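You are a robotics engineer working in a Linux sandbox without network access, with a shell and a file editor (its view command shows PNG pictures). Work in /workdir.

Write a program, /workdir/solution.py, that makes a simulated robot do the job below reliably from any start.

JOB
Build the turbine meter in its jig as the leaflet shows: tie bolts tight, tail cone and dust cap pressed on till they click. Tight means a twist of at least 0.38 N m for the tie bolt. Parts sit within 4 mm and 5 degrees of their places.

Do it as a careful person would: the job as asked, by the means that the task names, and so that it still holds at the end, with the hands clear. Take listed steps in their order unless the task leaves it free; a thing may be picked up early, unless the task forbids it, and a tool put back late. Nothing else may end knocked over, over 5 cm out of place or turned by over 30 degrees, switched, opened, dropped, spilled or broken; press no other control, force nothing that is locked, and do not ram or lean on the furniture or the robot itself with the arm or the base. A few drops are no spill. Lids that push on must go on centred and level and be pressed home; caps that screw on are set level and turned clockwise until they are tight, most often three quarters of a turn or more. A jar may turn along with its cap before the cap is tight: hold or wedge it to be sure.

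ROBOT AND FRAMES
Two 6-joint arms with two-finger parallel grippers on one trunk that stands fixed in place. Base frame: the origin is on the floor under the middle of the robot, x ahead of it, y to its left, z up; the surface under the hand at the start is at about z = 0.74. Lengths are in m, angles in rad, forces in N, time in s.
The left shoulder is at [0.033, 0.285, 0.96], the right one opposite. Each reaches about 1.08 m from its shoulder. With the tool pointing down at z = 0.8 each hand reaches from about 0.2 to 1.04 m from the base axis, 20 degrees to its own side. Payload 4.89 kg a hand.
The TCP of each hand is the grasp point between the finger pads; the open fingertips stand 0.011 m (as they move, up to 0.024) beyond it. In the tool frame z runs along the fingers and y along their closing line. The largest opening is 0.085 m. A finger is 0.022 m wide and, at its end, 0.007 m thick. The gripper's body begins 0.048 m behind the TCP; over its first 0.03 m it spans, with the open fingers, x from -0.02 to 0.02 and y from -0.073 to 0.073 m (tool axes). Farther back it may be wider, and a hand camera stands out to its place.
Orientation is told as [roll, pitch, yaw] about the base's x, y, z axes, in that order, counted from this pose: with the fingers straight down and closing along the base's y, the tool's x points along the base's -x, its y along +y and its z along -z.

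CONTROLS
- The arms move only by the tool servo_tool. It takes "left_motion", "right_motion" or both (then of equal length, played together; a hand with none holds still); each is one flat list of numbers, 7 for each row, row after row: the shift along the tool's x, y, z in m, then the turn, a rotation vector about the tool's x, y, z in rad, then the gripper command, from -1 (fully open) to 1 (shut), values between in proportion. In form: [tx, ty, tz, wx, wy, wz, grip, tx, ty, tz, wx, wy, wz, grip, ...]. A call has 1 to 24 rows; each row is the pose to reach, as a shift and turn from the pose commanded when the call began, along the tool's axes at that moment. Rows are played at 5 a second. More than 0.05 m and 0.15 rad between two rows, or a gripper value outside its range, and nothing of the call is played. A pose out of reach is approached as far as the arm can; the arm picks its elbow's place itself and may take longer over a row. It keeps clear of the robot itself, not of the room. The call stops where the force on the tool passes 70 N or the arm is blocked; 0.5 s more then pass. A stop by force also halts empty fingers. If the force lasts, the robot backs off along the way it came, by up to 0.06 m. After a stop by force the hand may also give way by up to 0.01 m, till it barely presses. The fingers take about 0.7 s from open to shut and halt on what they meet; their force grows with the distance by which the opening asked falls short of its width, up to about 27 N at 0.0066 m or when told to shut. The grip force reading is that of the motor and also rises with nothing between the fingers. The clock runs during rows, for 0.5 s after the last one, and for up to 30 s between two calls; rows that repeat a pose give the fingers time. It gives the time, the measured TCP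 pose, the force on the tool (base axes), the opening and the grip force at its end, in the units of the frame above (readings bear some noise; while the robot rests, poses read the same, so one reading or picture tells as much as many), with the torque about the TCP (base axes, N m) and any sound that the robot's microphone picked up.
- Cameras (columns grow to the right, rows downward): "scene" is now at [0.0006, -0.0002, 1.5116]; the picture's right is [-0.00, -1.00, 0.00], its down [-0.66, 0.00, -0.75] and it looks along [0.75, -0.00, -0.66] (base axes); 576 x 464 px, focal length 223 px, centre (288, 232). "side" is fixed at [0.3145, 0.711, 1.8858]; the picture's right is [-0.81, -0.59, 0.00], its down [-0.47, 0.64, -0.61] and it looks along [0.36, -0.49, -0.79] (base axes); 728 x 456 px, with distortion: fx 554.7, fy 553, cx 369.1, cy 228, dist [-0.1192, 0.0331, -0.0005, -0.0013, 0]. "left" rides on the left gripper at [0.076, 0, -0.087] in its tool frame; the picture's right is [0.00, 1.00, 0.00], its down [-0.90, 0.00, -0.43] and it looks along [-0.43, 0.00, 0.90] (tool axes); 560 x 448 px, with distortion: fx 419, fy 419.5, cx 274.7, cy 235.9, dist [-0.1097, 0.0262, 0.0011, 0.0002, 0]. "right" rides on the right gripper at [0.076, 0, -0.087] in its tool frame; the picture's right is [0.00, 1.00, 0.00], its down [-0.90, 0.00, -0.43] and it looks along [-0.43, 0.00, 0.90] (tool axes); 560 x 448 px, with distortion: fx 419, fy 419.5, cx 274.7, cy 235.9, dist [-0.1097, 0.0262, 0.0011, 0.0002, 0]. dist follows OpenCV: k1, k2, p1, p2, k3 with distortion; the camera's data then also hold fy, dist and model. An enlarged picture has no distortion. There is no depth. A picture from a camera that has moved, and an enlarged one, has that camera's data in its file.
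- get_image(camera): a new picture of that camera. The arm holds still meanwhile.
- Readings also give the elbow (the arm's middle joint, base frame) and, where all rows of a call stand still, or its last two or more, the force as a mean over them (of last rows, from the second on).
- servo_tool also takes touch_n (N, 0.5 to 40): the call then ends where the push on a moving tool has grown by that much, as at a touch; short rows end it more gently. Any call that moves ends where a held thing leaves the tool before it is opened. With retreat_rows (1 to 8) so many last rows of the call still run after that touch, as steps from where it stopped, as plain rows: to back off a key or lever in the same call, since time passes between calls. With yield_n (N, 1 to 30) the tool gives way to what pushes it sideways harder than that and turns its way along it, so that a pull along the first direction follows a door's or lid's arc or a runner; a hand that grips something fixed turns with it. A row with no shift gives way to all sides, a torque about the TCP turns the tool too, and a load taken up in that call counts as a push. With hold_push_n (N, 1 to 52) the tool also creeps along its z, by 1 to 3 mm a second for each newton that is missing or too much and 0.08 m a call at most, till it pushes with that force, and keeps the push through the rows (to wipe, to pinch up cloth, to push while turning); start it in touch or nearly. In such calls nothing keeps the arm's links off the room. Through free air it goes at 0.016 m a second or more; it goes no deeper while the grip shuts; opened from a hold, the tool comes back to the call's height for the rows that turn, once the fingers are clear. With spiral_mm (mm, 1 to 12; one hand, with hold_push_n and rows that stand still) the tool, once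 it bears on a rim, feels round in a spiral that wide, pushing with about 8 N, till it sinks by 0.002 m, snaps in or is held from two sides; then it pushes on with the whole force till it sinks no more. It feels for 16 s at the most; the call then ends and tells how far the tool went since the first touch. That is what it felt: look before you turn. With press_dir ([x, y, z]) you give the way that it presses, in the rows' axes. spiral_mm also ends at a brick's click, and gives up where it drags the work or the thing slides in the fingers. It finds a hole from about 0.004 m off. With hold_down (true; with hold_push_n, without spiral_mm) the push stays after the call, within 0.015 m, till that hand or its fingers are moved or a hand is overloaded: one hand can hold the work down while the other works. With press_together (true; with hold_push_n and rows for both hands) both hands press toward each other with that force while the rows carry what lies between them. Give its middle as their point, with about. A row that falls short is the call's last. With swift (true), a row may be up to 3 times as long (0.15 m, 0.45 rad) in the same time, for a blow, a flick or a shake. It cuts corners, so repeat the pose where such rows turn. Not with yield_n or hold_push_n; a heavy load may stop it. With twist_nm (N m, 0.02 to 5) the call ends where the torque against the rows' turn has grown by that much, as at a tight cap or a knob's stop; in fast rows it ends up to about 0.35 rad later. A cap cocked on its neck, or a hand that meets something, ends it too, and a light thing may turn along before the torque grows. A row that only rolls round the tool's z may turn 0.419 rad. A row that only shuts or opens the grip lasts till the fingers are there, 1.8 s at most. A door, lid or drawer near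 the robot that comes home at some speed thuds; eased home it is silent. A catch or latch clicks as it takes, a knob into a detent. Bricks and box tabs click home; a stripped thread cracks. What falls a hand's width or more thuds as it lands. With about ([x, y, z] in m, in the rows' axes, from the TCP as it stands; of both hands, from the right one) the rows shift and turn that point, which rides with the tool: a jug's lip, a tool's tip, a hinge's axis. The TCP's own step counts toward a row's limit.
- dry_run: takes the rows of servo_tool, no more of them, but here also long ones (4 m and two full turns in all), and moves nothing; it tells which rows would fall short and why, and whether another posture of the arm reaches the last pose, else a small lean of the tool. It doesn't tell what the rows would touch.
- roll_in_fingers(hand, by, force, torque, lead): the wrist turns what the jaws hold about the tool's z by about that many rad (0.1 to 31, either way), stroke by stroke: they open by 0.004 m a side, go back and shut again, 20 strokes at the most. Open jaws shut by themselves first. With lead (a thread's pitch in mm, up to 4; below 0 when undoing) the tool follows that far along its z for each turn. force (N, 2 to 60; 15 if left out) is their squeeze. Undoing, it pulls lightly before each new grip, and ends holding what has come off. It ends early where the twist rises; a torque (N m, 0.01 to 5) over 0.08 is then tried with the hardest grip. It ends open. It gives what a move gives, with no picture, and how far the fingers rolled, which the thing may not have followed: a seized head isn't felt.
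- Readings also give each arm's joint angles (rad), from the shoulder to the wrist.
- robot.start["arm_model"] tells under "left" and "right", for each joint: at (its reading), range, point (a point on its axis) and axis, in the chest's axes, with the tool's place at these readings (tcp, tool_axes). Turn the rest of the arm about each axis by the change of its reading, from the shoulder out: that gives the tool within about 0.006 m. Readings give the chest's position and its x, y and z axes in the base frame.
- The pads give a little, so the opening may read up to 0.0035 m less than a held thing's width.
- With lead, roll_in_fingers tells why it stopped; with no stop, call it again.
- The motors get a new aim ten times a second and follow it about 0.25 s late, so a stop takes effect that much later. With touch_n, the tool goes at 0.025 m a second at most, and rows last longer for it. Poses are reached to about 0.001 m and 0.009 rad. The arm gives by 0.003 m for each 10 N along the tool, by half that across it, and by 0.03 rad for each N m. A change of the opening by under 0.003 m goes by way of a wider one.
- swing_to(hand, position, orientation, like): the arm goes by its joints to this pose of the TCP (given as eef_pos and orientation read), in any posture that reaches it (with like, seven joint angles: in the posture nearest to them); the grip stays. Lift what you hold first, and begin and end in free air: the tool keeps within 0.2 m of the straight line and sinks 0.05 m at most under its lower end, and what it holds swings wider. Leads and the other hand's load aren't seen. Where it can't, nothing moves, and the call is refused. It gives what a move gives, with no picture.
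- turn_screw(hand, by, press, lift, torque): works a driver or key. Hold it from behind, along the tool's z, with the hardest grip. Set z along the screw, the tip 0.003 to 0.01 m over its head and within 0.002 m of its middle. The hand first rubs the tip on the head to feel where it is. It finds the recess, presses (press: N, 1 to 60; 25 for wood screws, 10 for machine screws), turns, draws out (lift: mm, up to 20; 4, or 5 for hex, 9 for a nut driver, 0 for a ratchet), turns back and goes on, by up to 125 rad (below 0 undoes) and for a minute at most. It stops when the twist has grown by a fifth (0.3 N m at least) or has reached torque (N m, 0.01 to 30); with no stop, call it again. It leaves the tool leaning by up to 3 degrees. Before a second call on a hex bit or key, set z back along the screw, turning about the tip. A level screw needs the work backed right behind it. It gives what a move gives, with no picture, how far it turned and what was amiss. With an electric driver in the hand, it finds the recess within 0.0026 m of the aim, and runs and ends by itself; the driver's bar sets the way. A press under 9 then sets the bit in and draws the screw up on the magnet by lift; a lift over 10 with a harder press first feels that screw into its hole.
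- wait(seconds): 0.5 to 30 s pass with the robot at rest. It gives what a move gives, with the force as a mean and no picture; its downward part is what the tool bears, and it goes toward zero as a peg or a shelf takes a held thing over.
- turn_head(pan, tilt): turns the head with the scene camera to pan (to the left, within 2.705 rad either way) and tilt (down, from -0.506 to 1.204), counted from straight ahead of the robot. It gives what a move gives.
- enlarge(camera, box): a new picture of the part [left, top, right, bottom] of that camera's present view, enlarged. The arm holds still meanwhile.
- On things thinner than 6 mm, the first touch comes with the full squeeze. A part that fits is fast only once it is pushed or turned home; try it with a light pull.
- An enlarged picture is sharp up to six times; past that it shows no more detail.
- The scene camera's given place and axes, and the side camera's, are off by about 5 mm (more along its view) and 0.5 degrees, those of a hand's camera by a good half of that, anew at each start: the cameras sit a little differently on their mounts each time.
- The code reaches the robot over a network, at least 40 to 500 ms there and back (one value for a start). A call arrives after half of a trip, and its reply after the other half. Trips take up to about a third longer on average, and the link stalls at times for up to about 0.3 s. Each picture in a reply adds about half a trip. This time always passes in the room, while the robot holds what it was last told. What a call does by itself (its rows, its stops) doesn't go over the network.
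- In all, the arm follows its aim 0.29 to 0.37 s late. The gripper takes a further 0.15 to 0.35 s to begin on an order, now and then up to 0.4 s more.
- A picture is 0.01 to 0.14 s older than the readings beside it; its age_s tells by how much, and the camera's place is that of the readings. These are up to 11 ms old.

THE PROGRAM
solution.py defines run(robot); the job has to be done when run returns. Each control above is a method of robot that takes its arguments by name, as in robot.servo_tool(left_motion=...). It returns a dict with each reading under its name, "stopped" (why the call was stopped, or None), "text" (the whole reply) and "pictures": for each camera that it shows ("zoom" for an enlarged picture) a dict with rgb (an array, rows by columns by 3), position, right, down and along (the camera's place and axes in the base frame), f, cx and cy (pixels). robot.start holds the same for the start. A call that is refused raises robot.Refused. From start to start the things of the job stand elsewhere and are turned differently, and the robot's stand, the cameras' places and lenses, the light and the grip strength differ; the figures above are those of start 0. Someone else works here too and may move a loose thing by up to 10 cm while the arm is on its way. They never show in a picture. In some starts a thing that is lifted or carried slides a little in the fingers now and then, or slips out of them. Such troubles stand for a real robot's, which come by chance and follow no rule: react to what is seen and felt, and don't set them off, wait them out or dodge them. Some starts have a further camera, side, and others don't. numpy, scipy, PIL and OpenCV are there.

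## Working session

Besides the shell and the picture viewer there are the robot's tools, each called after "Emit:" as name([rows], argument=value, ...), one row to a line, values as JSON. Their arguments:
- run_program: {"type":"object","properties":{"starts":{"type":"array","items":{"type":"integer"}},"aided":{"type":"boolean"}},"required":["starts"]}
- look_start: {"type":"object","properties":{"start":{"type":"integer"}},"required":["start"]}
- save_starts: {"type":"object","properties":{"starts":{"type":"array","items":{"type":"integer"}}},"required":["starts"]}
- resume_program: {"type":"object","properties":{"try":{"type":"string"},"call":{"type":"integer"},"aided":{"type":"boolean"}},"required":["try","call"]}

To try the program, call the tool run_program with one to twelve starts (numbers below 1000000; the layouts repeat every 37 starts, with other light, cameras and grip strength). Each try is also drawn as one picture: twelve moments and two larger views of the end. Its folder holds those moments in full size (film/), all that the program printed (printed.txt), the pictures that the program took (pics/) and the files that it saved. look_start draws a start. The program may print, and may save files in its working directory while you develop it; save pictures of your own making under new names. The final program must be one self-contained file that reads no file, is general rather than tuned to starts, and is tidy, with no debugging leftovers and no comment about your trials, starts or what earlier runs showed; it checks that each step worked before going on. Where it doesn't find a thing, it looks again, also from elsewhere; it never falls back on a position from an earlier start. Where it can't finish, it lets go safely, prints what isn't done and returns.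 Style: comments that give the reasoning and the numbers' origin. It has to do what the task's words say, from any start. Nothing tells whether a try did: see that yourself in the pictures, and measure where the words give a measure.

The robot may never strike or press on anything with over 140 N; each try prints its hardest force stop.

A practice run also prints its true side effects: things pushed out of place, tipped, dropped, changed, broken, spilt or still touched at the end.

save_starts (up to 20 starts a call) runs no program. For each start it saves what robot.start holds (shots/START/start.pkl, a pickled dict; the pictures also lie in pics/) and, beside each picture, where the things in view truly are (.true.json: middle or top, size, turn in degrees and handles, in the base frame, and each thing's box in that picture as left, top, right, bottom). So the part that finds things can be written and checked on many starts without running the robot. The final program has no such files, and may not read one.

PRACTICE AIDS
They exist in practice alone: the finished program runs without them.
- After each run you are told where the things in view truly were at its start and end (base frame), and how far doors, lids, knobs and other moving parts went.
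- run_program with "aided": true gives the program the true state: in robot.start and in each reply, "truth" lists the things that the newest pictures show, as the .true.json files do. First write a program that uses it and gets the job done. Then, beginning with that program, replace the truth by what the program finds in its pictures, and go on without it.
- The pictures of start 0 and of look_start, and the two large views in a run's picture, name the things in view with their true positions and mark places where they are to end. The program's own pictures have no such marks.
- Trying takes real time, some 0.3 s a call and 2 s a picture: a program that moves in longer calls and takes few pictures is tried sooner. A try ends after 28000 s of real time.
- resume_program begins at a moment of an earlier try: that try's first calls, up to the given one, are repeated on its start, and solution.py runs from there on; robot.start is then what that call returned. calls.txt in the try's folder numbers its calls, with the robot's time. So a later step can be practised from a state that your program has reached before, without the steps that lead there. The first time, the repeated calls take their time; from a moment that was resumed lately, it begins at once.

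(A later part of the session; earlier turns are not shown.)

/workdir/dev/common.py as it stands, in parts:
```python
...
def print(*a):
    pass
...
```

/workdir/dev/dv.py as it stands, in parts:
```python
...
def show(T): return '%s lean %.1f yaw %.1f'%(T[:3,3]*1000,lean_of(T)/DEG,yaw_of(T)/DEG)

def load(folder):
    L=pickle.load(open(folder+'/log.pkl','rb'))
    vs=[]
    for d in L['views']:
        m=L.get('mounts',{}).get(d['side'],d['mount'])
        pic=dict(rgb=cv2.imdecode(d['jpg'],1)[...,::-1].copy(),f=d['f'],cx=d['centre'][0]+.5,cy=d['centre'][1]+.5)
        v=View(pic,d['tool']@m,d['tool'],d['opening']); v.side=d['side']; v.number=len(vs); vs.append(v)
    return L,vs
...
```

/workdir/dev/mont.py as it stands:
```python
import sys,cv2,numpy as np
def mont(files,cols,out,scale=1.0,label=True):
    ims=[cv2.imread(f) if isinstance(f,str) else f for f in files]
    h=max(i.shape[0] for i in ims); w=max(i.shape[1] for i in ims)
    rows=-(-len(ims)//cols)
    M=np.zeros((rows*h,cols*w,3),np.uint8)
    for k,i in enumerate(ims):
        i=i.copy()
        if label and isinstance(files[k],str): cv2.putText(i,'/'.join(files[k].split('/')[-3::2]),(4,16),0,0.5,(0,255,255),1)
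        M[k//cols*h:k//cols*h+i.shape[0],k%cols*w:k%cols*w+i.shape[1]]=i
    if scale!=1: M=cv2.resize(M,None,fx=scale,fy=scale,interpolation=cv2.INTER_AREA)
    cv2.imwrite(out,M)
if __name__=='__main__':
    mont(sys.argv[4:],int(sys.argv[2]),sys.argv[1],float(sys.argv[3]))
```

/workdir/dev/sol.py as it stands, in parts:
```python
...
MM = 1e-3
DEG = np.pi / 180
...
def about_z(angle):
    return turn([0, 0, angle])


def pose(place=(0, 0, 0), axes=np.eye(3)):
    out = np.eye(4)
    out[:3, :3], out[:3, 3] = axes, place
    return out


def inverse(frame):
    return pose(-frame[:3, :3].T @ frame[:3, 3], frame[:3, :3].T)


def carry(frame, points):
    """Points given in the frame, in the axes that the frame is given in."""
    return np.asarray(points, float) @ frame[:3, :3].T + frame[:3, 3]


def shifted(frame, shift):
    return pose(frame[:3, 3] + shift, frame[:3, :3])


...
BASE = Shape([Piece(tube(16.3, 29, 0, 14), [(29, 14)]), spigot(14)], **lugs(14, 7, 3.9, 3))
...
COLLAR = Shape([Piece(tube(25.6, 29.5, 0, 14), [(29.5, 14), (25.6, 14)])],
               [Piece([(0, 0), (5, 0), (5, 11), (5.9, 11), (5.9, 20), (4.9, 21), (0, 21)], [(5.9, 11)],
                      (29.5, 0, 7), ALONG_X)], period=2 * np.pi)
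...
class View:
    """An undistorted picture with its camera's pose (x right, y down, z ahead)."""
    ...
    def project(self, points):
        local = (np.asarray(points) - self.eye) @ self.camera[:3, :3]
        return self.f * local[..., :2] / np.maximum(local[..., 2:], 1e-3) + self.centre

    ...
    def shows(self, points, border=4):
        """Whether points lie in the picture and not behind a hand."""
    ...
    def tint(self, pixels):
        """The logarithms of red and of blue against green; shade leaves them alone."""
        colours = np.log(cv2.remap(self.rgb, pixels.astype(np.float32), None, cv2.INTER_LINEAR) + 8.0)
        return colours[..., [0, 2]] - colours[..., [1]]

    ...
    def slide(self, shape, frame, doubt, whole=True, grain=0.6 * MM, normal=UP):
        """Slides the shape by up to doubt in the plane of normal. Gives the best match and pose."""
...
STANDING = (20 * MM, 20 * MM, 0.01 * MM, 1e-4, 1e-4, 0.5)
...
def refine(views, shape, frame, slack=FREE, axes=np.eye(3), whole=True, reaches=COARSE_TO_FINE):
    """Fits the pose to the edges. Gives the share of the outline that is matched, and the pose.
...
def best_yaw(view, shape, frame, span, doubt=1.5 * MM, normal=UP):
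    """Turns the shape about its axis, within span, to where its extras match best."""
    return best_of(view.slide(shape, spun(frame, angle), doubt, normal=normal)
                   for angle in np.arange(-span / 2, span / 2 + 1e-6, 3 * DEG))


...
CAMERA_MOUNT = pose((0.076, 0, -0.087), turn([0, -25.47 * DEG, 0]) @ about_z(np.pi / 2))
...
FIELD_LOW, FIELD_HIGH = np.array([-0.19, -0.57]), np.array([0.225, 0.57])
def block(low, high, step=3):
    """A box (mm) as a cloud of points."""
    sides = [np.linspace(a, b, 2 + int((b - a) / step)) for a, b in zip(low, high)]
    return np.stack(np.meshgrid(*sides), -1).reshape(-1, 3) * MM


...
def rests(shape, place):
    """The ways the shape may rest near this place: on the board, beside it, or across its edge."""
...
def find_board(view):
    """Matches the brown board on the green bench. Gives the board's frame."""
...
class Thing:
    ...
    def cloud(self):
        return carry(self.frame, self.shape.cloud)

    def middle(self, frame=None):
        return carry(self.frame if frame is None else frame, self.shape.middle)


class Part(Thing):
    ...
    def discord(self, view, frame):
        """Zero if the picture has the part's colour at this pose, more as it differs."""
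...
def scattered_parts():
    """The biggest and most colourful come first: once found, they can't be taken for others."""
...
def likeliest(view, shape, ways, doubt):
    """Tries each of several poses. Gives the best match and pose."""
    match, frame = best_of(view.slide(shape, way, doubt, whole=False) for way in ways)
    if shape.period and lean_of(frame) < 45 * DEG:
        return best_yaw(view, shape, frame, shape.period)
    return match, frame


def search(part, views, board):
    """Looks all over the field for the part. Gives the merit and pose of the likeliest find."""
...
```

```bash
cd /workdir; for s in 13 14 23 12; do echo == $s; head -8 runs/018_start$s/notes.txt | cut -c1-200; done; ls runs/018_start13/pics; cd dev; export OMP_NUM_THREADS=1 OPENBLAS_NUM_THREADS=1; cat > /tmp/j1.py <<'EOF'
import sys; sys.path.insert(0,'/workdir/dev')
from dv import *
ims=[]
for s in (13,14,23,12):
    ims.append(cv2.imread(sorted(glob.glob('/workdir/runs/018_start%d/pics/*scene.png'%s))[0]))
    L,vs=load('/workdir/runs/018_start%d'%s)
    ims.append(cv2.resize(vs[0].rgb[...,::-1],(576,464)))
mont(ims,4,'/workdir/pics/m.png',0.7)
EOF
python3 /tmp/j1.py
```

```text
== 13
    0 STEP find the jig
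    9 jig 0.31
   23 jig 0.38
   38 jig 0.37
   53 jig 0.38
   59 FAILED the jig can't be found Traceback (most recent call last): |   File "solution.py", line 2413, in action |     note("STEP", what); step() |                         ~~~~^^ |   File "solution
== 14
    0 STEP find the jig
    9 jig 0.39
   24 jig 0.38
   39 jig 0.38
   55 jig 0.40
   61 FAILED the jig can't be found Traceback (most recent call last): |   File "solution.py", line 2413, in action |     note("STEP", what); step() |                         ~~~~^^ |   File "solution
== 23
    0 STEP find the jig
    8 jig 0.36
   22 jig 0.36
   35 jig 0.38
   48 jig 0.39
   53 FAILED the jig can't be found Traceback (most recent call last): |   File "solution.py", line 2413, in action |     note("STEP", what); step() |                         ~~~~^^ |   File "solution
== 12
    0 STEP find the jig
    9 jig 0.76
   54 calibrated [0.86 0.79 0.81 0.84 0.82 0.80 0.67 0.78] (785.0 5.0 748.0 l0.0 y-0)
   54 STEP find the parts
   70 survey outlet flange 0.60 (934.8 296.4 748.0 l0.0 y-18)
   70 survey inlet spool 0.65 (672.0 348.6 748.0 l0.0 y-0)
   70 survey dust cap 0.76 (665.9 -35.5 748.0 l0.0 y-0)
   70 survey rotor 0.64 (627.1 -152.2 740.0 l0.0 y-0)
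000_left.json
000_left.png
000_right.json
000_right.png
000_scene.json
000_scene.png
000_side.json
000_side.png
004_zoom.json
004_zoom.png
008_scene.json
008_scene.png
011_zoom.json
011_zoom.png
015_scene.json
015_scene.png
018_zoom.json
018_zoom.png
022_scene.json
022_scene.png
025_zoom.json
025_zoom.png
029_scene.json
029_scene.png
```

View /workdir/pics/m.png

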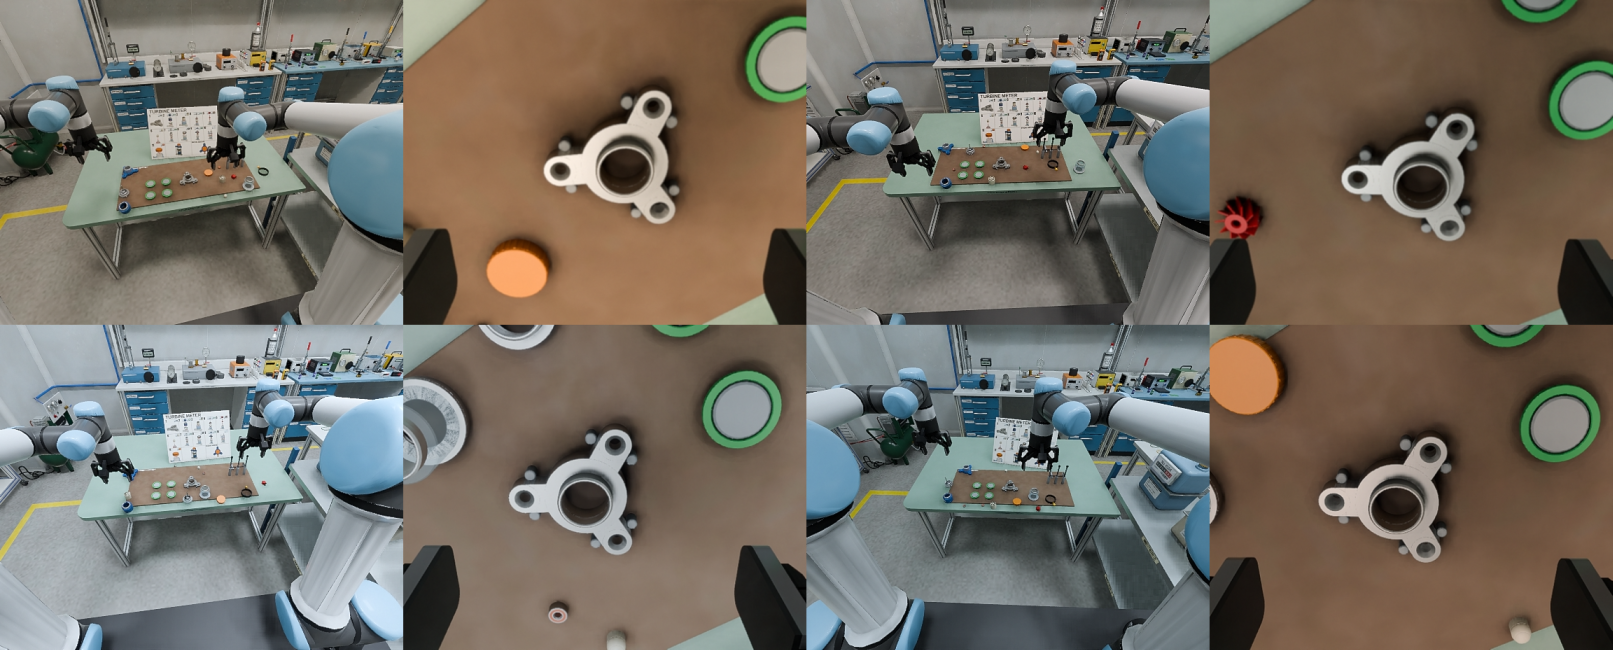

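```bash
cd /workdir; grep -h " jig 0" runs/017_*/notes.txt runs/018_*/notes.txt | awk '{printf "%s ", $3}'; echo; grep -h calibrated runs/018_*/notes.txt; cd dev; export OMP_NUM_THREADS=1 OPENBLAS_NUM_THREADS=1; cat > jig1.py <<'EOF'
from dv import *
for f in sorted(glob.glob('/workdir/runs/018_start*'))+sorted(glob.glob('/workdir/runs/017_start*')):
    L=pickle.load(open(f+'/log.pkl','rb')); d=L['views'][0]
    pic=dict(rgb=cv2.imdecode(d['jpg'],1)[...,::-1].copy(),f=d['f'],cx=d['centre'][0]+.5,cy=d['centre'][1]+.5)
    v=View(pic,d['tool']@CAMERA_MOUNT,d['tool'],d['opening'])
    j=json.load(open(f+'/pics/000_scene.json')); j['rgb']=cv2.imread(f+'/pics/000_scene.png')[...,::-1].copy()
    B=find_board(View(j))
    frame=v.slide(BASE,B,0.04,grain=1*MM)[1]; m0,fr=best_yaw(v,BASE,frame,18*DEG)
    m1,f1=refine([v],BASE,fr,STANDING); m2,f2=refine([v],BASE,fr,(0.02,0.02,0.01,0.02,0.02,0.5)); m3,f3=refine([v],BASE,fr)
    # a false place
    fl=[]
    for dx,dy in ((0.06,0.05),(-0.06,-0.06),(0.0,0.1)):
        fr=v.slide(BASE,shifted(B,[dx,dy,0]),0.02,grain=1*MM)[1]; fl.append(refine([v],BASE,best_yaw(v,BASE,fr,18*DEG)[1])[0])
    print(f[-11:],'board err',(B-L['board'])[:3,3]*1000,'slide %.2f standing %.2f half %.2f free %.2f'%(m0,m1,m2,m3),show(f3),np.array(fl),flush=True)
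EOF
python3 jig1.py
```

```text
0.51 0.79 0.70 0.48 0.60 0.73 0.56 0.59 0.67 0.48 0.48 0.75 0.76 0.31 0.38 0.37 0.38 0.39 0.38 0.38 0.40 0.45 0.62 0.48 0.60 0.52 0.65 0.53 0.70 0.36 0.36 0.38 0.39 
   54 calibrated [0.86 0.79 0.81 0.84 0.82 0.80 0.67 0.78] (785.0 5.0 748.0 l0.0 y-0)
   51 calibrated [0.76 0.73 0.79 0.79 0.78 0.76 0.62 0.75] (884.9 -95.0 748.6 l0.0 y0)
   49 calibrated [0.79 0.70 0.70 0.75 0.80 0.80 0.69 0.75] (785.1 -45.0 747.8 l0.0 y0)
   54 calibrated [0.78 0.76 0.73 0.75 0.82 0.79 0.75 0.75] (834.9 -145.0 748.1 l0.0 y-0)
   55 calibrated [0.87 0.79 0.83 0.77 0.82 0.81 0.64 0.81] (784.9 -45.0 747.9 l0.0 y0)
   49 calibrated [0.82 0.76 0.78 0.79 0.86 0.81 0.76 0.78] (785.0 -44.9 747.9 l0.0 y0)
   60 calibrated [0.79 0.73 0.71 0.75 0.87 0.82 0.73 0.80] (835.0 -145.0 748.2 l0.0 y-0)
   53 calibrated [0.82 0.77 0.72 0.76 0.86 0.84 0.77 0.84] (834.9 5.0 747.7 l0.0 y-0)
   54 calibrated [0.85 0.79 0.81 0.84 0.83 0.82 0.73 0.79] (784.9 -145.1 747.9 l0.0 y-0)
018_start12 board err [0.01 9.98 0.01] slide 0.49 standing 0.76 half 0.79 free 0.79 [785.65   3.4  746.82] lean 0.2 yaw -0.3 [0.12 0.12 0.24]
018_start13 board err [-5. -5.  0.] slide 0.48 standing 0.31 half 0.60 free 0.60 [781.53 -89.92 753.23] lean 0.5 yaw 0.1 [0.1  0.02 0.14]
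018_start14 board err [-10.   0.   0.] slide 0.48 standing 0.39 half 0.64 free 0.64 [832.55   3.87 752.5 ] lean 0.4 yaw -0.2 [0.1  0.06 0.2 ]
018_start15 board err [ 0.13 10.02 -0.64] slide 0.46 standing 0.45 half 0.72 free 0.72 [889.13 -97.42 743.59] lean 0.1 yaw 0.1 [0.1  0.1  0.19]
018_start16 board err [-5.05 14.95  0.19] slide 0.54 standing 0.62 half 0.65 free 0.65 [783.33 -42.61 749.89] lean 0.4 yaw -0.2 [0.08 0.09 0.21]
018_start17 board err [ 0.09 -4.99 -0.08] slide 0.42 standing 0.48 half 0.70 free 0.70 [ 834.66 -146.22  743.94] lean 0.2 yaw -0.3 [0.12 0.08 0.25]
018_start18 board err [ -9.9  -10.04   0.07] slide 0.49 standing 0.60 half 0.79 free 0.79 [785.79 -45.02 744.8 ] lean 0.2 yaw 0.0 [0.12 0.19 0.16]
018_start19 board err [ 0.01 -5.13  0.12] slide 0.49 standing 0.52 half 0.69 free 0.69 [783.52 -43.4  750.83] lean 0.2 yaw -0.0 [0.1  0.11 0.23]
018_start20 board err [ 4.97 10.02 -0.15] slide 0.56 standing 0.65 half 0.72 free 0.72 [ 833.81 -146.33  746.86] lean 0.4 yaw 0.1 [0.06 0.1  0.23]
018_start21 board err [-14.91   5.     0.33] slide 0.55 standing 0.53 half 0.70 free 0.70 [832.48   6.26 751.39] lean 0.6 yaw -0.0 [0.07 0.11 0.22]
018_start22 board err [-4.88 15.08  0.1 ] slide 0.52 standing 0.70 half 0.76 free 0.76 [ 784.26 -144.03  746.48] lean 0.3 yaw -0.1 [0.12 0.09 0.22]
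018_start23 board err [0. 0. 0.] slide 0.38 standing 0.36 half 0.69 free 0.70 [786.43 -48.22 741.39] lean 0.1 yaw -0.0 [0.02 0.14 0.19]
/017_start0 board err [-0.01 -0.08  0.06] slide 0.44 standing 0.51 half 0.75 free 0.74 [786.8  -43.59 744.39] lean 0.5 yaw 0.0 [0.09 0.11 0.28]
/017_start1 board err [ 5.09 -5.02  0.12] slide 0.58 standing 0.79 half 0.80 free 0.80 [834.71   2.72 748.  ] lean 0.4 yaw 0.1 [0.12 0.15 0.25]
017_start10 board err [-14.93   5.05  -0.3 ] slide 0.56 standing 0.70 half 0.73 free 0.73 [784.14 -95.53 748.58] lean 0.5 yaw 0.1 [0.06 0.1  0.24]
017_start11 board err [-4.83 -5.09  0.47] slide 0.42 standing 0.48 half 0.73 free 0.73 [ 787.96 -147.27  743.81] lean 0.2 yaw -0.1 [0.1  0.11 0.24]
/017_start2 board err [-20.06  -9.95  -0.16] slide 0.49 standing 0.60 half 0.68 free 0.68 [834.99 -96.75 746.44] lean 0.4 yaw -0.2 [0.07 0.06 0.08]
/017_start3 board err [-4.06 -9.06  0.51] slide 0.46 standing 0.73 half 0.74 free 0.74 [ 593.  -516.9  748.5] lean 0.2 yaw -44.8 [0.14 0.13 0.14]
/017_start4 board err [ 0.05 -5.04  0.32] slide 0.46 standing 0.56 half 0.68 free 0.68 [838.02   3.62 745.59] lean 0.1 yaw 0.2 [0.11 0.11 0.24]
/017_start5 board err [-4.84  5.03 -0.01] slide 0.41 standing 0.59 half 0.81 free 0.81 [835.83   6.87 744.86] lean 0.3 yaw 0.2 [0.12 0.12 0.27]
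/017_start6 board err [-0.09  5.04  0.01] slide 0.51 standing 0.67 half 0.73 free 0.73 [784.28 -45.92 749.9 ] lean 0.3 yaw -0.2 [0.12 0.13 0.24]
/017_start7 board err [-0.12 -0.25  0.11] slide 0.49 standing 0.48 half 0.57 free 0.55 [785.21 -42.19 745.62] lean 0.4 yaw -0.1 [0.1  0.08 0.22]
/017_start8 board err [ 0.04  9.97 -0.67] slide 0.50 standing 0.48 half 0.72 free 0.72 [831.99   4.83 751.89] lean 0.3 yaw -0.1 [0.11 0.11 0.21]
/017_start9 board err [-9.92 -5.11 -0.64] slide 0.48 standing 0.75 half 0.80 free 0.80 [836.98   3.84 746.03] lean 0.0 yaw -0.1 [0.12 0.05 0.2 ]
```

```bash
cd /workdir; for s in 12 15 16 17 18 19 20 21 22; do echo "== $s"; grep -h "TROUBLE\|END\|FAILED" runs/018_start$s/notes.txt | cut -c1-130 | head -20; done; echo; tail -12 runs/018_start17/notes.txt | cut -c1-200; echo; grep -n "survey\|examine \|gone" runs/018_start19/notes.txt | cut -c1-170
```

```text
== 12
== 15
  299 TROUBLE the right arm was stopped on its way: stopped in row 13 (right hand): the held thing left the tool
  483 TROUBLE the rotor sits badly in the fingers
 1008 TROUBLE no grasp suits the hex key
 1008 FAILED the hex key lies where no hand can take it T), self.fitted(FLANGE)[0]) |     ~~~~~~~~~~~~^^^^^^^^^^^^^^^^^^^^^^^^^^^^
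== 16
== 17
  396 TROUBLE no grasp suits the bearing
  396 FAILED the bearing lies where no hand can take it ine 2220, in stack_up |     self.fit(part, self.board @ pose((*place, heig
== 18
== 19
  889 FAILED the bearing can't be found , in action |     note("STEP", what); step() |                         ~~~~^^ |   File "so
== 20
  720 TROUBLE the outlet flange is not where it was seen
== 21
 2650 TROUBLE the fingers didn't get the dust cap
 2781 TROUBLE the hex key sits badly in the fingers
 2819 TROUBLE no grasp suits the hex key
 2819 FAILED the hex key lies where no hand can take it Traceback (most recent call last): |   File "solution.py", line 2413, in a
== 22
  426 TROUBLE the looks at the tail cone don't agree
  462 TROUBLE the looks at the tail cone don't agree
  497 TROUBLE the tail cone is not where it was seen

  363 locate rotor 0.98 (697.7 -299.6 744.8 l20.3 y0) 0.00 #37
  363 plan rotor right 44.00 [0.07 0.03] (688.6 -299.9 769.3 l20.3 y0) (834.2 -145.8 860.2 l0.0 y15)
  367 locate rotor 1.00 (697.2 -299.9 744.8 l20.4 y-0) 0.00 #38
  375 down [0.46 -0.18 -0.19] None
  376 grip 29.40 [-0.40 -0.60 -0.40] 24.60
  382 hold rotor 0.95 [-1.61 0.19 0.43] [0.12 -0.49 0.04] #39
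  385 aim [-0.28 0.39 0.16] None
  392 push 6 [0.77 1.71 -0.94] [-0.30 -0.70 3.60] 
  396 check rotor 0.84 [-0.32 1.40 -0.23] 0.55 0.01 #40
  396 STEP fit the bearing
  396 TROUBLE no grasp suits the bearing
  396 FAILED the bearing lies where no hand can take it ine 2220, in stack_up |     self.fit(part, self.board @ pose((*place, height * MM), about_z(yaw)), drop * MM) |     ~~~~~~~~^^^^^^^^^^^^^^^^^^^^

5:   62 survey outlet flange 0.62 (888.1 264.9 747.9 l0.0 y-54)
6:   62 survey inlet spool 0.63 (715.9 386.2 739.9 l0.0 y0)
7:   62 survey dust cap 0.75 (917.6 -63.3 747.9 l0.0 y0)
8:   62 survey rotor 0.65 (752.6 -186.6 747.9 l0.0 y0)
9:   62 survey clear housing 0.61 (691.8 -268.8 747.9 l0.0 y0)
10:   62 survey shaft carrier 0.52 (740.4 291.9 747.9 l0.0 y0)
11:   62 survey pick-up collar 0.16 (999.9 -8.1 747.9 l15.7 y72)
12:   62 survey flow straightener 0.48 (906.3 99.7 747.9 l0.0 y0)
13:   62 survey bearing 0.51 (726.2 222.1 747.9 l0.0 y0)
14:   62 survey bearing 0.32 (831.3 -217.8 747.9 l0.0 y0)
15:   62 survey tail cone 0.73 (830.0 -218.5 747.9 l0.0 y0)
80:  340 survey pick-up collar 0.14 (994.5 -120.1 743.5 l7.0 y66)
81:  340 survey bearing 0.26 (648.2 185.6 747.9 l0.0 y0)
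82:  364 examine bearing 0.23 (772.8 -438.0 741.5 l21.2 y26) (754.4 -450.5 751.9 l0.0 y0) #46
84:  378 examine bearing 0.27 (953.4 -115.3 799.4 l77.1 y-94) (979.2 -112.4 751.9 l0.0 y0) #48
86:  392 examine bearing 0.24 (952.1 -115.9 802.7 l87.4 y-79) (953.4 -115.3 799.4 l77.1 y-94) #50
88:  405 examine bearing 0.60 (958.1 -115.9 794.0 l71.6 y-104) (953.4 -115.3 799.4 l77.1 y-94) #52
90:  424 examine bearing 0.35 (948.0 306.4 746.1 l68.2 y85) (936.8 299.9 751.9 l0.0 y0) #54
92:  438 examine bearing 0.19 (947.9 306.6 741.9 l71.7 y80) (948.0 306.4 746.1 l68.2 y85) #56
94:  453 examine bearing 0.18 (946.5 307.8 739.8 l89.7 y171) (948.0 306.4 746.1 l68.2 y85) #58
96:  472 examine bearing 0.43 (689.7 -261.9 780.1 l46.7 y45) (693.9 -268.0 751.9 l0.0 y0) #60
98:  485 examine bearing 0.40 (683.8 -269.4 809.2 l72.3 y-110) (689.7 -261.9 780.1 l46.7 y45) #62
100:  499 examine bearing 0.33 (682.3 -273.1 792.8 l65.0 y139) (689.7 -261.9 780.1 l46.7 y45) #64
102:  514 survey pick-up collar 0.49 (753.4 -465.4 739.9 l0.0 y-138)
103:  514 survey bearing 0.25 (648.8 185.6 747.9 l0.0 y0)
104:  541 examine bearing 0.07 (776.8 -456.6 747.8 l90.0 y115) (750.4 -465.3 751.9 l0.0 y0) #74
106:  555 examine bearing 0.13 (779.1 -427.9 742.6 l20.3 y-103) (765.6 -420.7 751.9 l0.0 y0) #76
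108:  571 examine bearing 0.15 (690.9 -276.6 754.0 l14.1 y-179) (690.1 -272.8 751.9 l0.0 y0) #78
110:  586 examine bearing 0.29 (973.4 -87.4 764.8 l71.1 y85) (980.3 -103.6 751.9 l0.0 y0) #80
112:  598 examine bearing 0.50 (1006.7 -85.6 766.6 l64.0 y-82) (973.4 -87.4 764.8 l71.1 y85) #82
114:  612 examine bearing 0.49 (1006.8 -85.3 766.8 l65.3 y-80) (1006.7 -85.6 766.6 l64.0 y-82) #84
116:  629 survey bearing 0.28 (648.2 187.1 747.9 l0.0 y0)
117:  648 examine bearing 0.12 (779.5 -426.8 741.0 l19.6 y-102) (764.3 -420.7 751.9 l0.0 y0) #94
119:  667 examine bearing 0.24 (913.8 292.7 752.1 l77.8 y-118) (937.6 300.7 751.9 l0.0 y0) #96
121:  683 examine bearing 0.31 (885.3 305.4 755.0 l80.7 y60) (879.7 303.3 751.9 l0.0 y0) #98
123:  698 examine bearing 0.25 (890.5 302.1 755.0 l84.3 y79) (885.3 305.4 755.0 l80.7 y60) #100
125:  711 examine bearing 0.30 (892.5 302.5 753.5 l89.5 y76) (885.3 305.4 755.0 l80.7 y60) #102
127:  723 examine bearing 0.21 (901.0 255.0 780.7 l87.9 y48) (893.7 264.0 751.9 l0.0 y0) #104
129:  742 survey bearing 0.30 (648.6 186.0 747.9 l0.0 y0)
130:  760 examine bearing 0.43 (663.9 -257.3 773.8 l88.0 y-94) (670.7 -238.4 751.9 l0.0 y0) #114
132:  774 examine bearing 0.27 (673.7 -239.7 767.2 l88.3 y-151) (663.9 -257.3 773.8 l88.0 y-94) #116
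134:  786 examine bearing 0.34 (658.6 -272.4 787.5 l87.0 y82) (663.9 -257.3 773.8 l88.0 y-94) #118
136:  804 examine bearing 0.39 (885.9 306.1 756.3 l77.1 y49) (881.6 303.2 751.9 l0.0 y0) #120
138:  819 examine bearing 0.32 (891.5 304.4 755.8 l85.6 y73) (885.9 306.1 756.3 l77.1 y49) #122
140:  833 examine bearing 0.31 (884.4 306.5 758.3 l80.0 y65) (885.9 306.1 756.3 l77.1 y49) #124
142:  852 examine bearing 0.42 (655.2 -394.6 744.3 l86.2 y-101) (664.6 -393.0 751.9 l0.0 y0) #126
144:  865 examine bearing 0.35 (657.7 -394.2 759.0 l78.9 y90) (655.2 -394.6 744.3 l86.2 y-101) #128
146:  878 examine bearing 0.12 (662.7 -396.6 742.0 l85.9 y-90) (655.2 -394.6 744.3 l86.2 y-101) #130
148:  889 examine bearing 0.24 (774.7 -428.2 740.5 l15.2 y153) (761.7 -418.8 751.9 l0.0 y0) #132
```

```bash
cd /workdir; tail -40 runs/018_start21/notes.txt | cut -c1-200
```

```text
 2660 examine2 dust cap #226
 2684 survey dust cap 0.74 (949.9 36.0 747.7 l0.0 y-0)
 2684 plan dust cap left 59.80 [0.01 -1.10] (948.8 40.2 773.3 l24.0 y-75) (831.2 6.0 922.3 l24.0 y-15)
 2695 locate dust cap 0.94 (950.1 36.2 747.7 l0.0 y-0) 0.00 #235
 2702 down [-0.32 0.25 -0.45] None
 2704 grip 45.00 [-0.60 0.70 1.10] 43.80
 2711 hold dust cap 0.93 [-0.64 0.01 -0.22] [-0.11 0.06 1.23] #236
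 2717 aim [0.20 0.63 0.17] None
 2719 push 6 [0.33 0.66 9.78] [0.00 0.30 1.60] stopped in row 8 (left hand): the force on the tool changed by as much as was asked
 2722 hold dust cap 0.93 [0.02 -0.00 -0.04] [-0.00 0.03 0.01] #237
 2727 aim [-0.35 -0.31 0.02] None
 2731 push 6 [-0.60 -0.32 0.13] [0.90 -0.30 3.80] 
 2734 push 20 [0.47 -0.66 -1.33] [0.50 0.60 15.10] heard: snap
 2739 check dust cap 0.91 [0.64 -0.82 -1.28] 0.50 0.00 #238
 2739 STEP put the hex key back
 2739 plan hex key right 20.80 [0.09 -0.01] (866.4 -275.9 829.1 l60.0 y-0) (943.9 -331.9 779.1 l30.0 y-90)
 2750 locate hex key 0.96 (885.1 -275.4 748.3 l0.0 y92) 0.00 #239
 2757 down [-0.42 0.50 0.46] None
 2758 grip 7.60 [0.40 1.50 0.30] 44.50
 2770 rectify mark 0.81 [-0.29 0.04 0.00] #241
 2770 rectify mark 0.73 [0.05 0.04 -0.00] #240
 2770 hold2 hex key #241
 2770 hold hex key 0.44 [3.57 3.68 0.29] [-0.40 2.75 2.83] #240
 2773 rectify mark 0.85 [-0.31 0.15 0.00] #243
 2773 rectify mark 0.65 [-0.01 0.19 -0.00] #242
 2773 hold2 hex key #243
 2773 hold hex key 0.38 [0.06 -0.08 1.14] [0.91 1.13 0.18] #242
 2777 rectify mark 0.85 [-0.24 0.08 0.00] #245
 2777 rectify mark 0.70 [0.08 -0.22 -0.00] #244
 2777 hold2 hex key #245
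 2777 hold hex key 0.33 [-0.43 0.41 1.42] [1.62 -0.34 0.69] #244
 2781 rectify mark 0.85 [-0.25 0.10 0.00] #247
 2781 rectify mark 0.69 [0.00 -0.13 -0.00] #246
 2781 hold2 hex key #247
 2781 hold hex key 0.26 [-0.20 0.11 0.73] [1.05 1.62 -0.02] #246
 2781 TROUBLE the hex key sits badly in the fingers
 2819 examine hex key 0.83 (868.1 -28.0 750.4 l89.4 y179) (869.9 -110.4 747.7 l0.0 y0) #248
 2819 examine2 hex key #249
 2819 TROUBLE no grasp suits the hex key
 2819 FAILED the hex key lies where no hand can take it Traceback (most recent call last): |   File "solution.py", line 2413, in action |     note("STEP", what); step() |                         ~~~~^
```

```bash
cd /workdir/dev; export OMP_NUM_THREADS=1 OPENBLAS_NUM_THREADS=1; cat ev.py; python3 ev.py 018_start21 239 240 241 242 243 246 247 248
```

```text
from dv import *
def events(folder,numbers,out='/workdir/pics/m.png',cols=3,scale=0.8):
    L,vs=load(folder); ims=[]
    for n in numbers:
        v=vs[n]; e=[e for e in L['events'] if e['view']==n]
        if e:
            e=e[-1]; v.camera=e.get('camera',v.camera); v.hands=e.get('hands',v.hands); v.screens=[Thing(getattr(sol,s),f) for s,f in e['screens']]
            im=overlay(v,[(getattr(sol,e['shape']),e['fit'])]) if e['shape'] else v.rgb[...,::-1].copy(); cv2.putText(im,e['line'][:60],(2,14),0,.5,(0,255,255))
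        else: im=v.rgb[...,::-1].copy()
        ims.append(im)
    mont(ims,min(cols,len(ims)),out,scale)
if __name__=='__main__': events('/workdir/runs/'+sys.argv[1],[int(x) for x in sys.argv[2:]])
```

View /workdir/pics/m.png

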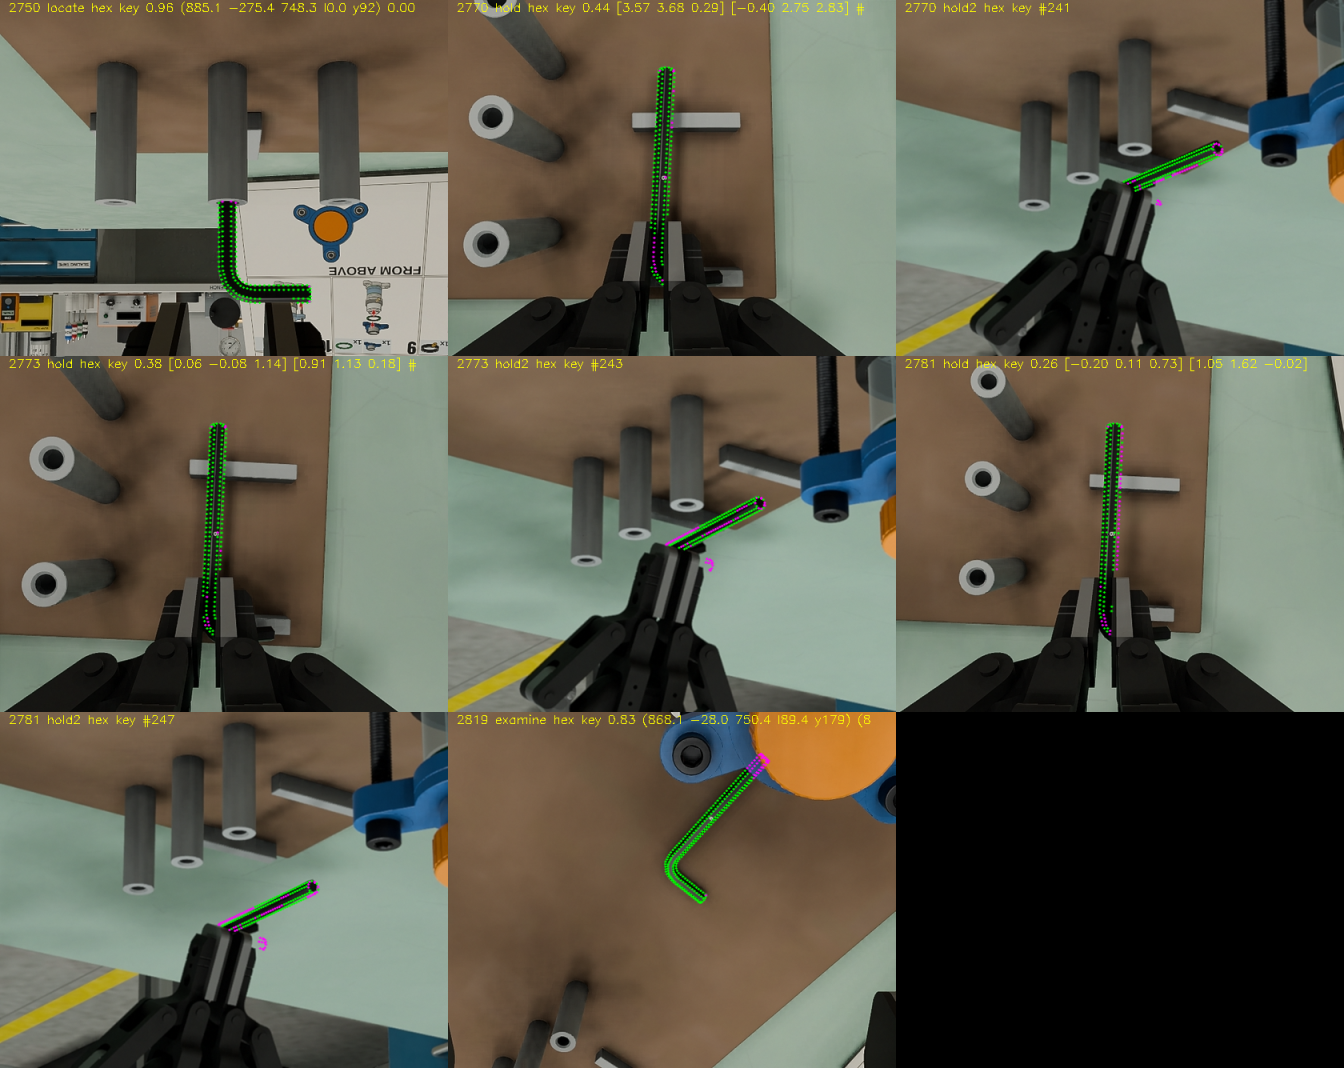

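```bash
cd /workdir; for f in runs/018_start*/notes.txt runs/017_start*/notes.txt; do echo "$f" | cut -c6-16 | tr '\n' ' '; grep -A4 "locate hex key" $f | grep -h "grip [0-9]" | awk '{printf "g%s ", $3}'; grep "hold hex key" $f | awk '{printf "%s ", $5}'; echo -n " | "; grep "check hex key" $f | awk '{printf "%s(%s) ", $5,$10}'; echo; done
```

```text
018_start12 g7.90 g5.80 g5.70 g7.70 0.86 0.73 0.70 0.69 0.71  | 0.82(-9.41) 0.83(-0.41) 0.79(1.21) 0.90(-0.15) 
018_start13  | 
018_start14  | 
018_start15  | 
018_start16 g7.40 g6.00 g6.00 g7.80 0.73 0.69 0.69 0.47  | 0.93(0.75) 0.80(-0.49) 0.79(-0.43) 0.94(-0.09) 
018_start17  | 
018_start18 g7.50 g6.10 g6.10 g7.40 0.85 0.88 0.86 0.37 0.77  | 0.94(0.60) 0.83(0.35) 0.82(1.45) 0.94(0.69) 
018_start19  | 
018_start20 g7.80 g6.10 g6.40 g7.70 0.60 0.67 0.61 0.64 0.33 0.22 0.58  | 0.95(0.39) 0.83(2.76) 0.80(0.53) 0.95(0.32) 
018_start21 g7.70 g6.10 g5.80 g6.10 g5.90 g7.60 0.77 0.83 0.84 0.77 0.73 0.44 0.38 0.33 0.26  | 0.94(0.91) 0.84(0.44) 0.86(0.71) 0.86(0.30) 0.86(-0.03) 
018_start22 g7.60 g5.90 g6.10 g7.50 0.69 0.70 0.70 0.34 0.72  | 0.94(-1.66) 0.82(0.54) 0.89(-1.37) 0.93(-0.06) 
018_start23  | 
017_start0/ g7.90 g6.00 g6.00 0.81 0.87 0.14 0.16 0.29 0.29  | 0.96(0.28) 0.86(-0.03) 
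017_start1/ g7.40 g5.90 g6.00 g5.70 0.54 0.64 0.73 0.81 0.75  | 0.77(-3.68) 0.80(0.39) 0.78(0.13) 
017_start10  | 
017_start11 g7.50 g6.10 g5.80 g6.20 g6.00 g7.20 0.57 0.64 0.67 0.69 0.66 0.72 0.68 0.69 0.62 0.69 0.69 0.21 0.64  | 0.95(-1.69) 0.84(0.04) 0.83(-0.08) 0.80(-1.07) 0.87(-0.02) 0.92(0.45) 
017_start2/ g7.50 g6.00 g5.80 0.77 0.69 0.65  | 0.96(-0.75) 0.85(0.22) 0.85(-0.13) 
017_start3/ g7.70 g6.30 0.75 0.75 0.79 0.77 0.82  | 0.95(2.56) 
017_start4/ g7.60 g5.80 g5.80 0.81 0.75 0.81 0.77 0.78 0.76 0.81  | 0.94(-0.73) 0.81(-0.54) 0.82(0.04) 
017_start5/ g7.80 g7.70 g0.10 g0.00 g0.00 g0.00 g0.10 g0.10 g0.00 g7.10 0.89 0.76  | 0.96(-0.01) 0.92(0.28) 
017_start6/ g7.70 g7.50 g0.00 0.78  | 0.93(-0.84) 
017_start7/ g7.60 g6.20 g6.00 g5.80 g6.00 g6.10 g6.20 g5.90 g5.90 g6.20 g6.00 g6.30 g5.90 0.57 0.62 0.66 0.66 0.67 0.46 0.63 0.68 0.64 0.65 0.62 0.56 0.65  | 0.84(-1.89) 0.81(0.09) 0.85(0.16) 0.75(-0.27) 0.79(-0.72) 0.82(0.47) 0.78(0.24) 0.77(-0.20) 0.77(0.25) 0.69(-0.58) 0.82(0.07) 0.79(-0.52) 0.86(-0.46) 
017_start8/  | 
017_start9/ g7.50 g5.80 g6.40 g5.90 g6.20 g5.90 g5.90 g6.00 g5.90 g6.00 g6.00 g6.20 g5.90 0.80 0.84 0.87 0.84 0.85 0.85 0.86 0.82 0.86 0.86 0.87 0.86 0.86 0.88 0.87 0.86 0.87 0.88 0.85 0.83 0.85 0.84  | 0.94(1.30) 0.79(1.22) 0.80(0.59) 0.68(1.23) 0.85(1.04) 0.85(1.10) 0.79(1.29) 0.82(1.22) 0.83(1.00) 0.79(1.16) 0.87(0.42) 0.84(0.68) 0.83(1.00) 
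```

```bash
cd /workdir/dev; export OMP_NUM_THREADS=1 OPENBLAS_NUM_THREADS=1; cat > /tmp/s19.py <<'EOF'
import sys; sys.path.insert(0,'/workdir/dev')
from dv import *
L,vs=load('/workdir/runs/018_start19')
ims=[v.rgb[...,::-1].copy() for v in vs[9:17]]
mont(ims,4,'/workdir/pics/m.png',0.8)
EOF
python3 /tmp/s19.py
```

```text
(no output)
```

View /workdir/pics/m.png

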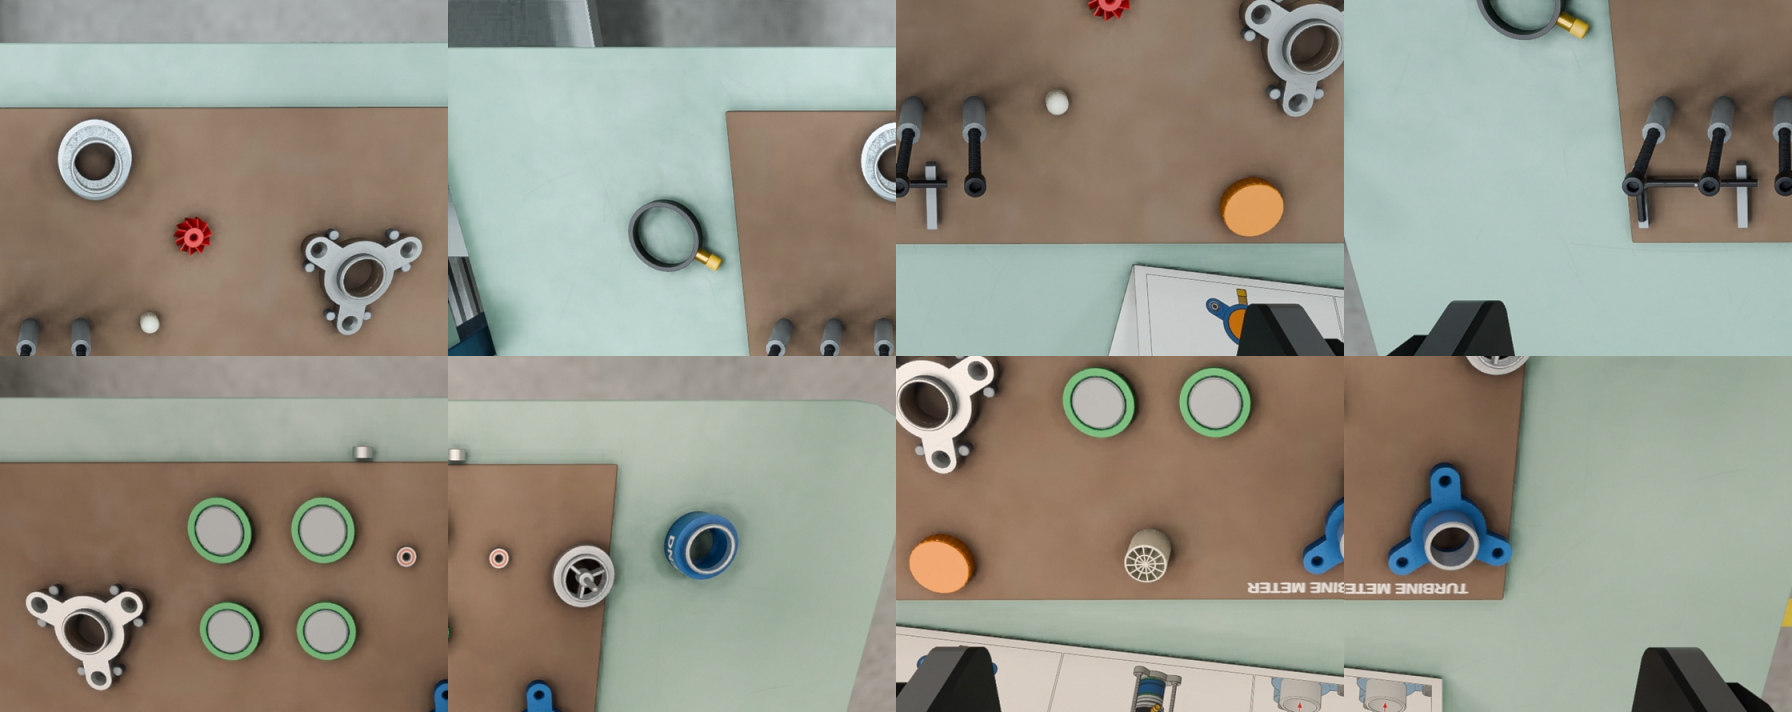

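```bash
cd /workdir/dev; export OMP_NUM_THREADS=1 OPENBLAS_NUM_THREADS=1; cat > /tmp/s19b.py <<'EOF'
import sys; sys.path.insert(0,'/workdir/dev')
from dv import *
L,vs=load('/workdir/runs/018_start19')
B=L['board']; v=vs[10]
part=[p for p in scattered_parts() if p.shape is COLLAR][0]
T=pose((0.7534,-0.4654,0.7399),about_z(-138*DEG))
print(v.slide(COLLAR,T,0.005),part.discord(v,T))
pts=carry(T,COLLAR.body[0].cloud[::3]); px=v.project(pts)
print(np.median(v.tint(px[None])[0],0), np.median(cv2.remap(v.rgb,px[None].astype(np.float32),None,cv2.INTER_LINEAR)[0],0))
m,f=v.slide(COLLAR,pose((0.75,-0.46,0.748)),0.035,whole=False); print(m,show(f),part.discord(v,f))
m,f=search(part,vs[9:17],B); print(m,show(f))
EOF
python3 /tmp/s19b.py; cd ..; grep -h " survey " runs/018_*/notes.txt runs/017_*/notes.txt | awk '$1<100' | sed 's/ *[0-9]* survey //; s/ (.*//' | sort | awk '{n=$0; sub(/ [-0-9.]+$/,"",n); a[n]=a[n]" "$NF} END{for(k in a) print k":"a[k]}'
```

```text
(0.4914510298748406, array([[-0.74,  0.67,  0.  ,  0.75],
       [-0.67, -0.74, -0.  , -0.47],
       [-0.  ,  0.  ,  1.  ,  0.74],
       [ 0.  ,  0.  ,  0.  ,  1.  ]])) 0.027676245708405316
[-0.11 -0.01] [ 90.  100.   97.5]
0.569690601245777 [ 751.34 -462.89  748.  ] lean 0.0 yaw 0.0 0.028039189769004595
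0.5138043212890625 [ 692.44 -268.73  747.88] lean 0.0 yaw 138.0
rotor: 0.52 0.55 0.58 0.61 0.61 0.62 0.62 0.62 0.64 0.64 0.65 0.65 0.65 0.65 0.67 0.67 0.68 0.69 0.72 0.72 0.73
flow straightener: 0.37 0.39 0.43 0.43 0.45 0.45 0.45 0.46 0.46 0.47 0.47 0.48 0.48 0.48 0.48 0.48 0.49 0.49 0.50 0.50 0.51
tail cone: 0.37 0.44 0.48 0.52 0.52 0.55 0.56 0.56 0.56 0.57 0.60 0.62 0.64 0.65 0.65 0.66 0.67 0.73 0.76 0.78 0.79
dust cap: 0.68 0.70 0.70 0.72 0.73 0.73 0.73 0.74 0.74 0.74 0.75 0.75 0.75 0.75 0.76 0.76 0.76 0.76 0.77 0.77 0.79
pick-up collar: 0.16 0.54 0.54 0.57 0.57 0.58 0.59 0.59 0.59 0.59 0.59 0.60 0.61 0.61 0.61 0.61 0.61 0.61 0.63 0.63 0.65
shaft carrier: 0.45 0.45 0.46 0.47 0.48 0.48 0.48 0.49 0.50 0.50 0.50 0.52 0.52 0.52 0.53 0.53 0.54 0.55 0.56 0.56 0.56
bearing: 0.29 0.32 0.40 0.45 0.45 0.45 0.46 0.46 0.47 0.47 0.48 0.49 0.49 0.50 0.50 0.50 0.50 0.50 0.50 0.51 0.51 0.51 0.52 0.52 0.52 0.52 0.53 0.53 0.53 0.53 0.53 0.53 0.53 0.54 0.54 0.54 0.54 0.55 0.55 0.55 0.57 0.57
inlet spool: 0.56 0.58 0.59 0.59 0.62 0.62 0.63 0.64 0.64 0.64 0.65 0.65 0.65 0.66 0.66 0.67 0.67 0.68 0.68 0.68 0.69
outlet flange: 0.41 0.45 0.50 0.51 0.54 0.56 0.56 0.56 0.57 0.58 0.58 0.59 0.59 0.59 0.60 0.61 0.61 0.61 0.62 0.65 0.65
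clear housing: 0.49 0.51 0.54 0.55 0.56 0.56 0.56 0.56 0.58 0.58 0.58 0.58 0.58 0.58 0.59 0.59 0.59 0.60 0.61 0.61 0.61
```

```bash
cd /workdir/dev; export OMP_NUM_THREADS=1 OPENBLAS_NUM_THREADS=1; cat > /tmp/s19c.py <<'EOF'
import sys; sys.path.insert(0,'/workdir/dev')
from dv import *
L,vs=load('/workdir/runs/018_start19')
B=L['board']; views=vs[9:17]
part=[p for p in scattered_parts() if p.shape is COLLAR][0]
board=B
def rated(view, match, frame):
    place = carry(inverse(board), part.middle(frame))
    return match - 3 * part.discord(view, frame), frame, place, view, match
spots = block((*FIELD_LOW / MM + 20, 0), (*FIELD_HIGH / MM - 20, 0), 65)[::2]
upright = [rated(view, *view.slide(part.shape, board @ pose(spot), 0.035, whole=False)) for view in views for spot in spots[view.shows(carry(board, spots))]]
for t in sorted(upright,key=lambda t:-t[0])[:8]:
    ways=[board@w for w in rests(COLLAR,t[2])]
    r=rated(t[3],*likeliest(t[3],COLLAR,ways,0.012))
    print('%.2f %.2f'%(t[0],t[4]),t[2]*1000,t[3].number,len(ways),'-> %.2f %.2f'%(r[0],r[4]),show(r[1]))
print(np.unique(spots[:,0]),np.unique(spots[:,1]))
EOF
python3 /tmp/s19c.py
```

```text
0.52 0.52 [ -92.05 -223.18    7.  ] 9 1 -> 0.51 0.51 [ 692.44 -268.73  747.88] lean 0.0 yaw 138.0
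0.44 0.46 [-44.39 336.59   7.  ] 14 1 -> 0.36 0.38 [740.45 291.7  747.88] lean 0.0 yaw 18.0
0.36 0.36 [-0.31  0.57  7.  ] 9 1 -> 0.30 0.30 [784.68 -44.3  747.88] lean 0.0 yaw -3.0
0.31 0.31 [-0.13  0.11  7.  ] 13 1 -> 0.28 0.28 [785.56 -45.58 747.88] lean 0.0 yaw 120.0
0.26 0.42 [  1.81 199.24   7.  ] 13 1 -> 0.16 0.32 [786.71 155.06 747.88] lean 0.0 yaw -93.0
0.26 0.26 [-2.96 -3.46  7.  ] 9 1 -> 0.31 0.31 [784.83 -44.39 747.88] lean 0.0 yaw 117.0
0.25 0.44 [  1.94 117.99   7.  ] 13 1 -> 0.12 0.31 [786.88  73.13 747.88] lean 0.0 yaw 159.0
0.25 0.25 [1.81 3.4  7.  ] 13 1 -> 0.29 0.29 [785.39 -45.3  747.88] lean 0.0 yaw -3.0
[-0.17 -0.11 -0.04  0.02  0.08  0.14  0.21] [-0.55 -0.49 -0.42 -0.36 -0.29 -0.23 -0.16 -0.1  -0.03  0.03  0.1   0.16  0.23  0.29  0.36  0.42  0.49  0.55]
```

```bash
cd /workdir/dev; export OMP_NUM_THREADS=1 OPENBLAS_NUM_THREADS=1; cat >> /tmp/s19c.py <<'EOF'
v=vs[10]
for spot in spots[v.shows(carry(board,spots))]:
    m,f=v.slide(part.shape, board @ pose(spot), 0.035, whole=False)
    if m>0.3:
        pts=carry(f,COLLAR.body[0].cloud[::3]); px=v.project(pts)
        print(spot,m,show(f),part.discord(v,f),np.median(v.tint(px[None])[0],0))
EOF
python3 /tmp/s19c.py | tail -4
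```

```text
0.25 0.44 [  1.94 117.99   7.  ] 13 1 -> 0.12 0.31 [786.88  73.13 747.88] lean 0.0 yaw 159.0
0.25 0.25 [1.81 3.4  7.  ] 13 1 -> 0.29 0.29 [785.39 -45.3  747.88] lean 0.0 yaw -3.0
[-0.17 -0.11 -0.04  0.02  0.08  0.14  0.21] [-0.55 -0.49 -0.42 -0.36 -0.29 -0.23 -0.16 -0.1  -0.03  0.03  0.1   0.16  0.23  0.29  0.36  0.42  0.49  0.55]
[-0.04 -0.42  0.  ] 0.45103643606374927 [ 750.16 -459.58  747.88] lean 0.0 yaw 0.0 0.12993717212215994 [-0.21 -0.06]
```

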